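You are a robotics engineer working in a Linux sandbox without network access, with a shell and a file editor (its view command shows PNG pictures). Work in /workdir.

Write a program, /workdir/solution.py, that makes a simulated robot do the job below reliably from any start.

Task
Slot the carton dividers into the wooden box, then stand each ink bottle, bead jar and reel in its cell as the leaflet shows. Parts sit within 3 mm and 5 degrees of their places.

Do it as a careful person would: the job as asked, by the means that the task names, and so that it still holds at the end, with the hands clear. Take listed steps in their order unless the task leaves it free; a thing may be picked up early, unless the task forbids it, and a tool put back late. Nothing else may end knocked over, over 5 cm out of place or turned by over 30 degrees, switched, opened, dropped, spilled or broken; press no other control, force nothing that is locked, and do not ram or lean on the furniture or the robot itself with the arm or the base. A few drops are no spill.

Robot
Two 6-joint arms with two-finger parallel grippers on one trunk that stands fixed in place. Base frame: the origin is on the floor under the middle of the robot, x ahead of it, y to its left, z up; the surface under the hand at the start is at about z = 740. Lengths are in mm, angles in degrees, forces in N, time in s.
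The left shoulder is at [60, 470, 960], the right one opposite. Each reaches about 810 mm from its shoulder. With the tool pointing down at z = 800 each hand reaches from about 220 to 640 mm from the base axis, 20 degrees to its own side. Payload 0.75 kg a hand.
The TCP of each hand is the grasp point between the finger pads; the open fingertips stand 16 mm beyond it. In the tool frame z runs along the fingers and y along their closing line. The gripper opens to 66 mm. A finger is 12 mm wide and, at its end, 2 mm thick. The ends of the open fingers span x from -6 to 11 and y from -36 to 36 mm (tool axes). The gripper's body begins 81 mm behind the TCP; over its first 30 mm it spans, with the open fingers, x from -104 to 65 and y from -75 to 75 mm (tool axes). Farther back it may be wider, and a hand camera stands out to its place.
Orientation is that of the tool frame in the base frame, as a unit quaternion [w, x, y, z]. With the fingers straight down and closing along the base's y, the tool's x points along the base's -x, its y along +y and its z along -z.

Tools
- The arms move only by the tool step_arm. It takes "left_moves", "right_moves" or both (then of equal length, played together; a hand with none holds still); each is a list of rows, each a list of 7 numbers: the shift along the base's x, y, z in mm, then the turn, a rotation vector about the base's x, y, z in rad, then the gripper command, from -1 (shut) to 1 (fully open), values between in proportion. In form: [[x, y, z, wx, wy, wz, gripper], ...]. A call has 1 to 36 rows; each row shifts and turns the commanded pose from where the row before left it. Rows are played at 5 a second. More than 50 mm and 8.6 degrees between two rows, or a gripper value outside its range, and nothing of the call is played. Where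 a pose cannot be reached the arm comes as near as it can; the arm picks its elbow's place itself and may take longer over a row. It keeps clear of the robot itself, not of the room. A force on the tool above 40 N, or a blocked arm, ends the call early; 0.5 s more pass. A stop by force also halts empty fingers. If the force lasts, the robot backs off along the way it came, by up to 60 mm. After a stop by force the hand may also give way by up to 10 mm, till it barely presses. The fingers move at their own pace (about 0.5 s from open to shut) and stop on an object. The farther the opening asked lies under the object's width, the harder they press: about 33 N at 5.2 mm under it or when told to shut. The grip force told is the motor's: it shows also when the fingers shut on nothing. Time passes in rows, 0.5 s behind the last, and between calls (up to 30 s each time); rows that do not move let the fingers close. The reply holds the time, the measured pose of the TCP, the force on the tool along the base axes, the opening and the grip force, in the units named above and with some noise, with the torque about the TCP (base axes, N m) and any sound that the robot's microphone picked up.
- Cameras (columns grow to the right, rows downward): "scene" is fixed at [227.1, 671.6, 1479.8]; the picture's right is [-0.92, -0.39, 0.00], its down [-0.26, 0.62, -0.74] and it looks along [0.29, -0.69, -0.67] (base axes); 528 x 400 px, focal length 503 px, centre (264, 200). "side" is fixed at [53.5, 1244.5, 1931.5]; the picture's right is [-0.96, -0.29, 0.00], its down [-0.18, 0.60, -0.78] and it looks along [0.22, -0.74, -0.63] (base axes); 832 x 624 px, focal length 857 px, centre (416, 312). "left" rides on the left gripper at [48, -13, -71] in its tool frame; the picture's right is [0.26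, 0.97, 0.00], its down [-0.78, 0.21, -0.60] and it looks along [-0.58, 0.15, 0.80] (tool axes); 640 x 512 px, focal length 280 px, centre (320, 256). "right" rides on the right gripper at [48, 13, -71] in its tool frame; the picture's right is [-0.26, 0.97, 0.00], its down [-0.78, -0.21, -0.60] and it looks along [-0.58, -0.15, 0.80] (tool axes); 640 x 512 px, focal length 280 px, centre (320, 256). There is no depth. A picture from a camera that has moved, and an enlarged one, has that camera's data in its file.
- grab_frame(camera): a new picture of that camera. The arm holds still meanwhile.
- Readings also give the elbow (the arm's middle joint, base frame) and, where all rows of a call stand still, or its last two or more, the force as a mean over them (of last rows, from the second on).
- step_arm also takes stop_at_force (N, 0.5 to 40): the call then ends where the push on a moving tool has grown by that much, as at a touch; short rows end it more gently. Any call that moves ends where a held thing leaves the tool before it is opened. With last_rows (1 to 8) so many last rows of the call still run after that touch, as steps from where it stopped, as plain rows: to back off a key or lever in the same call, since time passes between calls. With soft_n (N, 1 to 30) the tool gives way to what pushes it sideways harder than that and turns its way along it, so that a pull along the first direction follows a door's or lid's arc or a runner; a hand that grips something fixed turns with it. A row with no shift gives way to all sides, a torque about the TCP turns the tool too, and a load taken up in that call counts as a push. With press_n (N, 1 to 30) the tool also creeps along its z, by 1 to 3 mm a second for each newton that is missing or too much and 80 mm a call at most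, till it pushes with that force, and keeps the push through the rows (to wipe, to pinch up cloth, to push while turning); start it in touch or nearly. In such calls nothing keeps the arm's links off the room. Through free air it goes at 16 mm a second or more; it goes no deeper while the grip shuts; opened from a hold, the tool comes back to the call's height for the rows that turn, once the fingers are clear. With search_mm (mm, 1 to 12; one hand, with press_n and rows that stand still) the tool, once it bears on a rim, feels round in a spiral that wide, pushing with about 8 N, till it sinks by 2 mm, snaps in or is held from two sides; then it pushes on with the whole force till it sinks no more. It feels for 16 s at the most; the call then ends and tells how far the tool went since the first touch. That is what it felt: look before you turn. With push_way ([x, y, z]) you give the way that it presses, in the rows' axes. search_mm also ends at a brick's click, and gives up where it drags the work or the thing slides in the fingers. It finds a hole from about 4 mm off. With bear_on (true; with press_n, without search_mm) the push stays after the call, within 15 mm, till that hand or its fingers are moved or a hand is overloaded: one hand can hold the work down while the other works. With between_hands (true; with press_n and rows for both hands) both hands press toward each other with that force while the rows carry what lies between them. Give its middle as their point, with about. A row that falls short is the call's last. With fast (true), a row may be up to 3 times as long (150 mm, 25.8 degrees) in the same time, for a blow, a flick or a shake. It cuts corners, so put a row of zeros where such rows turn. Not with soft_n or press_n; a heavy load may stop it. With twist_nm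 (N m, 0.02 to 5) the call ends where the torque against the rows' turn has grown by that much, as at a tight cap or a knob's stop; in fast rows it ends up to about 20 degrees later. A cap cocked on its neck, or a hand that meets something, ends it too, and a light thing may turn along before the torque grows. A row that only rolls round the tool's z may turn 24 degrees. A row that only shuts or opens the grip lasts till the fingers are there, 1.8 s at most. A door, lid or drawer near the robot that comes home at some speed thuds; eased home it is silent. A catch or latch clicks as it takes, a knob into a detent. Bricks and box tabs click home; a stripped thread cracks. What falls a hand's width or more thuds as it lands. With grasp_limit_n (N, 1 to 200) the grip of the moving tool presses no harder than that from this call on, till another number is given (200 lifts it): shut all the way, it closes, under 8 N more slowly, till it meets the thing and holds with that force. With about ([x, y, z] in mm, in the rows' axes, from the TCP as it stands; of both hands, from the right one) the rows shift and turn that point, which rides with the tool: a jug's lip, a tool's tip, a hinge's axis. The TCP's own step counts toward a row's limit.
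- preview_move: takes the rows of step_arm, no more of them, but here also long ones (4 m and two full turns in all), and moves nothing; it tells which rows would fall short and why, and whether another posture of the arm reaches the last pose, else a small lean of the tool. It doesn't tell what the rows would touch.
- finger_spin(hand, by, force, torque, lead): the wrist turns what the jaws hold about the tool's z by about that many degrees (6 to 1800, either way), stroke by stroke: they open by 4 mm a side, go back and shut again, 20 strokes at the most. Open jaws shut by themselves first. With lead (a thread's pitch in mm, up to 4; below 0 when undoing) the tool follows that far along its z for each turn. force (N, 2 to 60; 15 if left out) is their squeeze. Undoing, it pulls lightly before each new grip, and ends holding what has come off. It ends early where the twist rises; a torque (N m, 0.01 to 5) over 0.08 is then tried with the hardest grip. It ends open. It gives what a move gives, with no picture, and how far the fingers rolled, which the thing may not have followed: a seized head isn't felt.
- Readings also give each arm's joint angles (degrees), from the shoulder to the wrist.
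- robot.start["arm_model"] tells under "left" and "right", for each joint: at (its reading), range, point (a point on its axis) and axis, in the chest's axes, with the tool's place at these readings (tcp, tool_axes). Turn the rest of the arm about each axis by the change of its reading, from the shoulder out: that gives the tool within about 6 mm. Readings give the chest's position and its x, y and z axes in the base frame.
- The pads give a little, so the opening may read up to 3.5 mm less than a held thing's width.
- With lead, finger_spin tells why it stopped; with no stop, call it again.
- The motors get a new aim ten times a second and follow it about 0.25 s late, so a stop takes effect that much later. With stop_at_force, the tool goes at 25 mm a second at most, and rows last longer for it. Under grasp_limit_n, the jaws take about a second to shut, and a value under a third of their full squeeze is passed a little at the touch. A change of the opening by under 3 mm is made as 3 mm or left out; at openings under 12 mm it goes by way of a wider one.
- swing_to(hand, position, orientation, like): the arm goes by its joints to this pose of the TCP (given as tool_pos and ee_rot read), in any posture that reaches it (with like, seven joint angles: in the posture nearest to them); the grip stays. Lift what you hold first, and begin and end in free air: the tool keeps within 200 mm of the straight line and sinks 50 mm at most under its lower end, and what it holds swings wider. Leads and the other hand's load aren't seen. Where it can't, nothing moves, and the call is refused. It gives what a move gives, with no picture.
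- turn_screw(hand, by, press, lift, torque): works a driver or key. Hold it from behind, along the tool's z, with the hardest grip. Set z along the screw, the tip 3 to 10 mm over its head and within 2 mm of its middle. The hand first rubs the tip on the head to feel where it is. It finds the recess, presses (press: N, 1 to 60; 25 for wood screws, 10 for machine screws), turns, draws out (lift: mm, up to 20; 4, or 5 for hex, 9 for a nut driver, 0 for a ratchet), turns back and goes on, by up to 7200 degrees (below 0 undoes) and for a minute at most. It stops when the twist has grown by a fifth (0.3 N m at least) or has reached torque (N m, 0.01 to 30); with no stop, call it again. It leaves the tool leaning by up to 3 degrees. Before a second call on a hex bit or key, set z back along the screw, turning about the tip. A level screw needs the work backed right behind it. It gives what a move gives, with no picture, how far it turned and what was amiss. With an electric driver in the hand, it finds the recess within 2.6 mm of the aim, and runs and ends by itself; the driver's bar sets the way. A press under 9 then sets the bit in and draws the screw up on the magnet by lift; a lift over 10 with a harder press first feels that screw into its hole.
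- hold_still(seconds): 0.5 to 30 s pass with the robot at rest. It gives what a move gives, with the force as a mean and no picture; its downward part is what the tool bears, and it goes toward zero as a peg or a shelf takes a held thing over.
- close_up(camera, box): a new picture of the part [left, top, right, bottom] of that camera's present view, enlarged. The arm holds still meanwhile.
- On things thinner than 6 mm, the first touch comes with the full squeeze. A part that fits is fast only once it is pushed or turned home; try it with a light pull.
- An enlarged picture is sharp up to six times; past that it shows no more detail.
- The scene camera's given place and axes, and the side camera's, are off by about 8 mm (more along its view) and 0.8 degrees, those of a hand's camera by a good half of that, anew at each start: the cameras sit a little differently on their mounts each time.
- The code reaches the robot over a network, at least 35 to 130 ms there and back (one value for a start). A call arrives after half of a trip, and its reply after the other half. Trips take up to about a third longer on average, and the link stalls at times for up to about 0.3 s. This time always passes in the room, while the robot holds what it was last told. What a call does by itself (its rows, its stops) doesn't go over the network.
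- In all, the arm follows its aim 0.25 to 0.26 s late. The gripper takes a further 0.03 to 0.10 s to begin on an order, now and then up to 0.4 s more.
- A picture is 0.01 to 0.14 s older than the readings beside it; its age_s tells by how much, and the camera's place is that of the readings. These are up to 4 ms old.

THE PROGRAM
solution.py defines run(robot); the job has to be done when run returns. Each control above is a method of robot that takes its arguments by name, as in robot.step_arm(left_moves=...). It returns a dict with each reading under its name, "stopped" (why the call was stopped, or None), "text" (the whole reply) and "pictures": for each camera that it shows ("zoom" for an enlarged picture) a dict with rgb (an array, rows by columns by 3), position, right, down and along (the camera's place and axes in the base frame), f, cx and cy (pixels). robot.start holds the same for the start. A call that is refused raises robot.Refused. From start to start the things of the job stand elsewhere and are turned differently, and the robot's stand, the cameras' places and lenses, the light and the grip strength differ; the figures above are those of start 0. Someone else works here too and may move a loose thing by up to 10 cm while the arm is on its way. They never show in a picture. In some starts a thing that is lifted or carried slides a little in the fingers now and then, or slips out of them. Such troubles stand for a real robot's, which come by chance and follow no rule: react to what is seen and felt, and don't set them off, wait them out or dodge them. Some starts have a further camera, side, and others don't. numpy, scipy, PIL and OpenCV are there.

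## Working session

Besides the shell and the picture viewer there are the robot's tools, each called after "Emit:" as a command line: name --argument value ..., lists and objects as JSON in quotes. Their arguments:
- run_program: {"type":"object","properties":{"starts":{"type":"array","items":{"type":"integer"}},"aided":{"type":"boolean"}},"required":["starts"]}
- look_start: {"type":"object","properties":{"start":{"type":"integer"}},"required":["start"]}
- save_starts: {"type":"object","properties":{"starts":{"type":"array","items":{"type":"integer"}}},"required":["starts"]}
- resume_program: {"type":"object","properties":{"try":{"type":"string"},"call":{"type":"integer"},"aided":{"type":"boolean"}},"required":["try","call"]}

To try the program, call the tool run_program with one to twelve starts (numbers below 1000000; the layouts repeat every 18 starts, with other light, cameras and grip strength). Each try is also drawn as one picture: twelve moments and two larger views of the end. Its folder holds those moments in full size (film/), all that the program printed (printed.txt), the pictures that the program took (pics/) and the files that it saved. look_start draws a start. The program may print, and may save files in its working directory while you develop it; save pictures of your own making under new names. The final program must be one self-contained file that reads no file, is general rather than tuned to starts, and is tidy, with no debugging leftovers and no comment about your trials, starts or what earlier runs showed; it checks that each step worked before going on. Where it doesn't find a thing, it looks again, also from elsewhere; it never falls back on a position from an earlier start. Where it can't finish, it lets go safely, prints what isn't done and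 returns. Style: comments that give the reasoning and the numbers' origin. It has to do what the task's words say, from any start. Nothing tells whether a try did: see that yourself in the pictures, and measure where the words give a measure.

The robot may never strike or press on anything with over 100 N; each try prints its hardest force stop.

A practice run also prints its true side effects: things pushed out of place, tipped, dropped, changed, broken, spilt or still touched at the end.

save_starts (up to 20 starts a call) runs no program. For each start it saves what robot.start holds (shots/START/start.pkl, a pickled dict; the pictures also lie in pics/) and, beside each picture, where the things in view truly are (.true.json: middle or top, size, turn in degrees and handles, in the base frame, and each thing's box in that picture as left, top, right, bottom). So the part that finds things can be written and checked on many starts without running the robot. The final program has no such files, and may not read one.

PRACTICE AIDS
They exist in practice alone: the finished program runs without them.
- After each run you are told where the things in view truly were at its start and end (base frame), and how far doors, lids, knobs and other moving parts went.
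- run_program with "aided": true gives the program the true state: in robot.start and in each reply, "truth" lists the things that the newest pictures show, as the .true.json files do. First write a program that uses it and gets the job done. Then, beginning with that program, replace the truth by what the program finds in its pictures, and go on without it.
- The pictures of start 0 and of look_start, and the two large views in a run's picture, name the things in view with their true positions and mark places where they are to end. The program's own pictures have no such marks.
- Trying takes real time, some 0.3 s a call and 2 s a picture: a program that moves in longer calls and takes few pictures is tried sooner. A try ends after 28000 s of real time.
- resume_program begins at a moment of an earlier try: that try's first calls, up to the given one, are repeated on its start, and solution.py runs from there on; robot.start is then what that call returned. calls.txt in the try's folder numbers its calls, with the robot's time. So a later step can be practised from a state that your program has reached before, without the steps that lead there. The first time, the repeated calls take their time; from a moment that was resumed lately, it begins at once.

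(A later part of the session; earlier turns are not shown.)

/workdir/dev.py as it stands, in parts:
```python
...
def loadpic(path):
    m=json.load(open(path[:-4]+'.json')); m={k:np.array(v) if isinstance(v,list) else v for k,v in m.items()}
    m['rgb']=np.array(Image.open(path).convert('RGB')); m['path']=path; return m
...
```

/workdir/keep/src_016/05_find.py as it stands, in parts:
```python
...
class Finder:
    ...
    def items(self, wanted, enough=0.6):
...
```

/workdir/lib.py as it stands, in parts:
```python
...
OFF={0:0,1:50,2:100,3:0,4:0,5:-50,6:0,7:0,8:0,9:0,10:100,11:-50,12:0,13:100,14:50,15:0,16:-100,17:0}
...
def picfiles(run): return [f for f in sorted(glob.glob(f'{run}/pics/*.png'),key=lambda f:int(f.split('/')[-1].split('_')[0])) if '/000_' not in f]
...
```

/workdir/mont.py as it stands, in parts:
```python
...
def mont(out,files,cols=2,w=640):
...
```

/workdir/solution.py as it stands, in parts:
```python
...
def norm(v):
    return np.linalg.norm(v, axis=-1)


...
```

View /workdir/pics/s630.png

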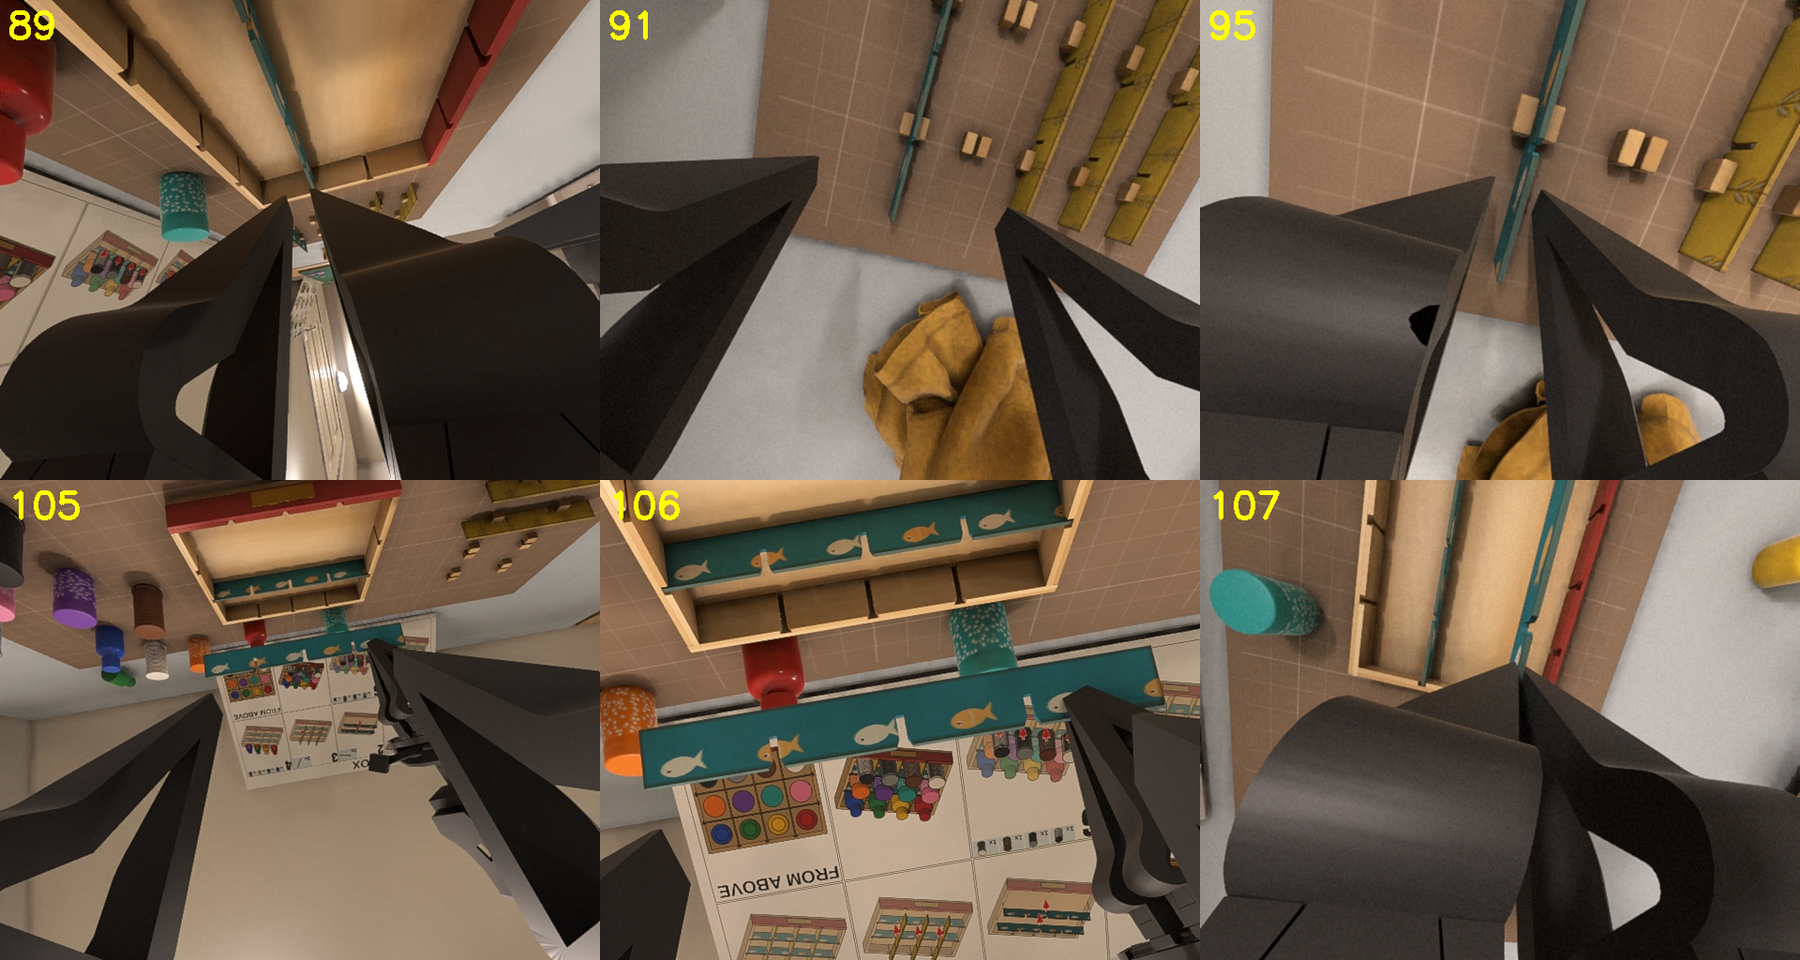

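```bash
cd /workdir && cmp solution.py keep/final_028.py && printf 'def run(robot):\n    print(robot.start["stopped"])\n    print(robot.start["text"])\n' > solution.py
```

```text
(no output)
```

Emit:
resume_program --try "029_start630004" --call 98

```text
start 630004: the program ran to its end; ended at 145 s after 0 calls; force stops 1, the hardest at 40 N; side effects: nb long1 is still touched; picture: runs/030_start630004/film.png
truly, at the start (base frame, mm): long divider middle [565.0, 245.0, 760.0], turned -90.0 degrees; long divider middle [605.0, 245.0, 760.0], turned -90.0 degrees; short divider middle [445.0, 245.0, 760.0], turned -90.0 degrees; short divider middle [485.0, 245.0, 760.0], turned -90.0 degrees; short divider middle [525.0, 245.0, 760.0], turned -90.0 degrees; red ink bottle middle [633.0, -76.0, 778.0], turned 160.0 degrees; yellow ink bottle middle [292.0, -79.0, 769.0], turned -37.0 degrees; green ink bottle middle [739.0, -353.0, 756.0], turned -89.0 degrees; blue ink bottle middle [604.0, -272.0, 778.0], turned -47.0 degrees; pink bead jar middle [480.0, -291.0, 772.0], turned 178.0 degrees; teal bead jar middle [647.0, 46.0, 772.0], turned 143.0 degrees; purple bead jar middle [510.0, -237.0, 772.0], turned -90.0 degrees; orange bead jar middle [673.0, -176.0, 772.0], turned -121.0 degrees; white thread reel middle [662.0, -242.0, 775.0], turned -122.0 degrees; brown thread reel middle [546.0, -183.0, 775.0], turned 92.0 degrees; grey thread reel middle [530.0, -360.0, 775.0], turned -162.0 degrees
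truly, at the end (base frame, mm): long divider middle [546.0, -17.0, 765.0], turned -91.0 degrees; long divider middle [605.0, 245.0, 761.0], turned -90.0 degrees; short divider middle [445.0, 245.0, 760.0], turned -90.0 degrees; short divider middle [485.0, 245.0, 760.0], turned -90.0 degrees; short divider middle [525.0, 245.0, 760.0], turned -90.0 degrees; red ink bottle middle [633.0, -76.0, 778.0], turned 160.0 degrees; yellow ink bottle middle [292.0, -79.0, 769.0], turned -37.0 degrees; green ink bottle middle [739.0, -353.0, 756.0], turned -89.0 degrees; blue ink bottle middle [604.0, -272.0, 778.0], turned -47.0 degrees; pink bead jar middle [480.0, -291.0, 772.0], turned 178.0 degrees; teal bead jar middle [647.0, 46.0, 772.0], turned 143.0 degrees; purple bead jar middle [510.0, -237.0, 772.0], turned -90.0 degrees; orange bead jar middle [673.0, -176.0, 772.0], turned -121.0 degrees; white thread reel middle [662.0, -242.0, 775.0], turned -122.0 degrees; brown thread reel middle [546.0, -183.0, 775.0], turned 92.0 degrees; grey thread reel middle [530.0, -360.0, 775.0], turned -162.0 degrees
stopped in row 4 (left hand): the force on the tool passed its limit at 40 N (the readings are from after the stop); the commanded pose is now the measured one
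t: 145.3
left_tool_pos: [604.1, 314.0, 775.1]
left_ee_rot: [0.114, 0.703, -0.692, 0.117]
left_ft_force: [2.6, -0.2, -0.1]
left_mean force: [-0.89, 0.19, 0.79]
left_moment: [0.02, 0.09, -0.03]
left_gripper_width: 0.7
left_finger_force: 33.1
left_joint angles: [9.6, 53.9, 0.0, 60.6, 20.8, 63.4, 91.4]
left_elbow: [334.1, 423.8, 1089.0]
right_tool_pos: [545.3, -44.3, 846.5]
right_ee_rot: [0.246, -0.649, 0.678, 0.243]
right_ft_force: [-1.2, -0.2, 0.6]
right_mean force: [2.97, 2.26, -2.25]
right_moment: [0.0, -0.03, -0.05]
right_gripper_width: 8.6
right_finger_force: 0.1
right_joint angles: [31.6, 54.5, 0.0, 52.5, 41.0, 55.9, -74.5]
right_elbow: [296.8, -324.3, 1086.0]
left joints allow a turn about the tool's z of: [260.0, -80.0]
chest position: [-0.0, 0.0, 960.1]
chest axes: [[1.0, 0.0, 0.0], [0.0, 1.0, 0.0], [0.0, 0.0, 1.0]]
stops so far: 1, the hardest at 40 N
stopped in row 4 (left hand): the force on the tool passed its limit at 40 N (the readings are from after the stop); the commanded pose is now the measured one
```

```bash
cd /workdir && cp keep/final_028.py solution.py && cmp solution.py runs/029_start630004/solution.py && echo restored
```

```text
restored
```

```bash
cd /workdir && ./py - <<'E'
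from lib import *
D={90016:"547 -115 502 -115 524 -70 525 -160 525 -114 570 -47 569 -93 569 -138 570 -182 524 -47 525 -92 525 -138 524 -182 480 -47 481 -92 480 -137",
180017:"502 -15 547 -15 524 30 524 -15 524 -60 569 53 569 7 569 -37 570 -83 524 53 525 8 525 -37 526 -83 479 53 479 7 480 -38",
270000:"503 -14 548 -14 526 31 525 -59 525 -14 570 53 570 9 571 -38 569 -82 525 54 525 8 525 -37 525 -82 480 53 480 9 481 -36",
360001:"548 35 503 35 526 80 526 35 526 -10 572 103 571 59 572 13 572 -32 526 103 526 58 526 13 526 -34 481 102 481 59 481 12",
450002:"548 85 503 85 525 129 525 85 525 40 571 152 571 107 570 63 570 16 525 152 526 108 525 62 526 17 481 153 480 107 481 63",
540003:"503 -15 548 -14 525 31 525 -59 526 -14 571 52 570 7 570 -38 571 -82 525 53 525 8 526 -37 525 -82 481 53 480 8 480 -36",
630004:"549 -14 504 -14 527 31 526 -14 526 -59 571 53 570 8 571 -37 572 -83 526 53 527 8 527 -37 527 -81 482 53 482 8 482 -36",
720011:"548 -64 503 -64 526 -19 525 -65 525 -110 569 4 570 -43 571 -87 571 -131 525 3 526 -42 525 -87 526 -131 482 4 480 -41 480 -87",
810013:"548 85 503 85 526 131 525 85 525 40 571 152 569 109 571 62 570 17 525 152 525 108 524 63 526 17 479 152 481 108 481 63",
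900014:"503 35 548 35 526 80 525 35 525 -10 571 103 571 57 570 11 571 -32 527 102 525 57 526 13 525 -32 481 103 480 59 480 13",
990006:"502 -15 547 -15 525 30 525 -14 525 -59 569 52 570 9 569 -38 569 -84 524 52 525 7 525 -37 525 -82 480 52 480 7 480 -37",
45007:"502 -16 547 -16 526 29 524 -61 525 -16 570 51 571 7 570 -39 569 -84 525 51 525 6 525 -39 525 -83 480 52 481 8 480 -38"}
div=np.array([(22.5,0),(-22.5,0),(0,45),(0,0),(0,-45)]); cell=np.array([((1-r)*45,(1.5-c)*45) for r in range(3) for c in range(4)])[:11]
ims=[]
for s,t in D.items():
    p=np.array(t.split(),float).reshape(-1,2)-[525,-15+OFF[s%18]]
    print(s,s%18,'dividers %.1f'%norm(p[:5,None]-div).min(1).max(),'items %.1f'%norm(p[5:]-cell).max(),'box',p[:5].mean(0))
    f=[f for f in picfiles(f'runs/029_start{s}') if 'zoom' in f][-1]; im=loadpic(f)['rgb'].copy(); cv2.putText(im,str(s),(8,500),0,1.3,(255,255,0),3); ims.append(im)
mont('pics/end029.png',ims,4,440)
print('layouts',sorted({s%18 for s in list(D)+list(range(238,250))}))
E
cat runs/028_*/printed.txt runs/029_*/printed.txt | sed 's/While bringing the [a-z]* [a-z]*: //' | sed -E 's/the [a-z]+ (bottle|jar|reel)/ITEM/; s/(left|right) hand/hand/' | sort | uniq -c; grep -l slipped runs/028_*/printed.txt runs/029_*/printed.txt | wc -l
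cmp solution.py keep/final_028.py && head -40 solution.py; grep -nEi '#.*\b(trial|runs? [0-9]|start [0-9]|debug|todo)' solution.py
```

```text
90016 16 dividers 1.0 items 1.1 box [-0.4  0.2]
180017 17 dividers 1.0 items 1.1 box [-0.8  0. ]
270000 0 dividers 1.4 items 1.8 box [0.4 1. ]
360001 1 dividers 1.0 items 2.1 box [0.8 0. ]
450002 2 dividers 1.0 items 1.5 box [ 0.2 -0.2]
540003 3 dividers 1.4 items 1.5 box [0.4 0.8]
630004 4 dividers 2.2 items 2.5 box [1.4 1. ]
720011 11 dividers 1.4 items 2.5 box [0.4 0.6]
810013 13 dividers 1.4 items 1.8 box [0.4 0.2]
900014 14 dividers 1.0 items 2.1 box [0.4 0. ]
990006 6 dividers 1.0 items 1.8 box [-0.2  0.4]
45007 7 dividers 1.4 items 1.8 box [-0.2 -1. ]
layouts [0, 1, 2, 3, 4, 5, 6, 7, 8, 9, 10, 11, 12, 13, 14, 15, 16, 17]
     24 All parts are in place.
      1 ITEM does not go into its cell.
      4 ITEM is not where it was.
      7 ITEM slipped out of the hand.
      3 the box is not where it was.
      1 the divider does not go into its grooves.
5
"""Slot the dividers into the supply box, then stand the bottles, jars and reels in their cells.

The arms' readings are off by several degrees, so nothing is placed by them alone. Each hand picture is
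fitted to the grid printed on the work mat, which tells where the hand truly is; the box, the parts and
the fingers are measured in the same pictures. The readings only bridge the way from one picture to the
next.

A part goes to its place in hops, each one pick and place. There are several where it has to change hands
or be stood up first. One hand carries while the other watches from the side. Every hop is planned anew
from what was last seen, which also takes care of parts that are moved or that slip. At the end all parts
are measured in the box, and any that is off is put right.

Lengths are in mm and angles in rad, unless said otherwise. Sizes and colours are measured in close-ups.
"""
import itertools
from contextlib import contextmanager, suppress

import cv2
import numpy as np
from scipy.linalg import eigvalsh
from scipy.optimize import least_squares
from scipy.spatial.distance import cdist
from scipy.spatial.transform import Rotation

DEG = np.pi / 180
X, Y, Z = np.eye(3)

TABLE_Z = 740.0                     # from the robot's description
MAT_Z = 749.0                       # the mat is 9 mm thick
MAT_HALF = np.array([150.0, 380.0])
EASEL = (170.0, 200.0)              # the leaflet leans back from this far behind the mat's middle, this far to each side
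RAGS = (-200.0, 70.0, 395.0)        # they lie off both ends of the mat: between these x, and beyond this y
GRID = 20.0                         # pitch of the mat's lines; every fifth from its middle is bold


class Failed(Exception):
    """A step did not work out."""


def unit(v):
```

View /workdir/pics/end029.png

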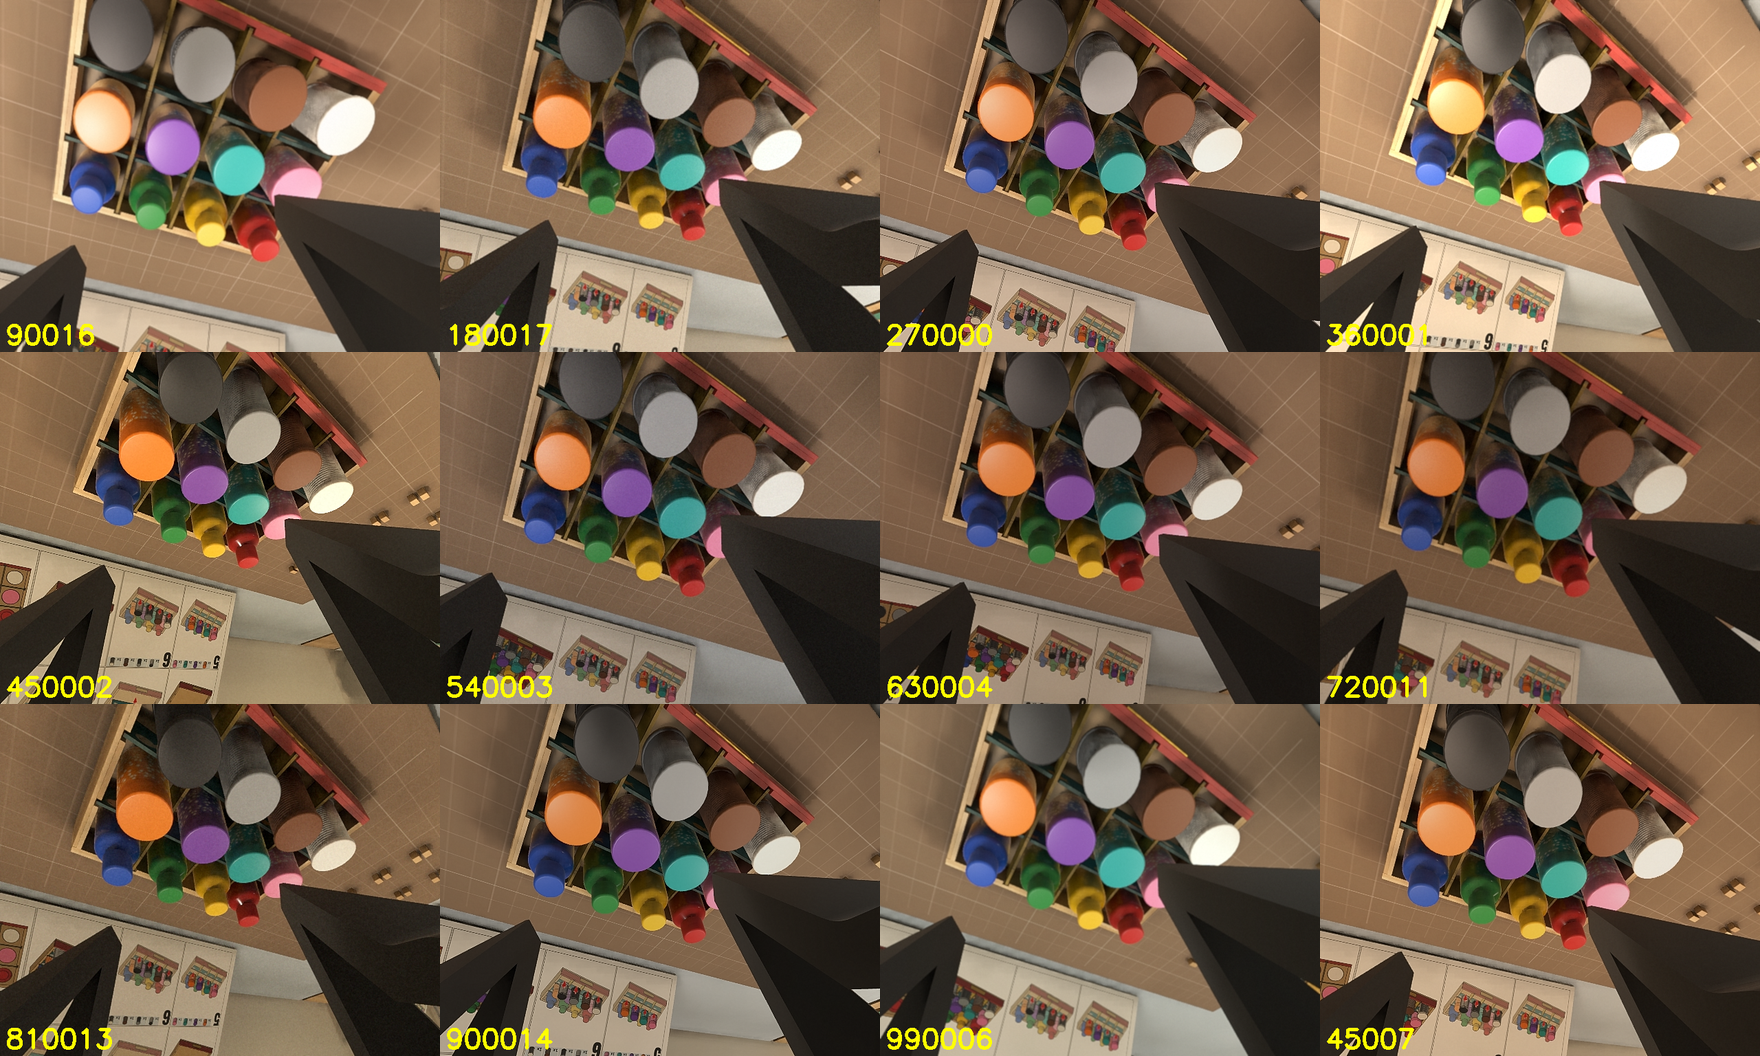

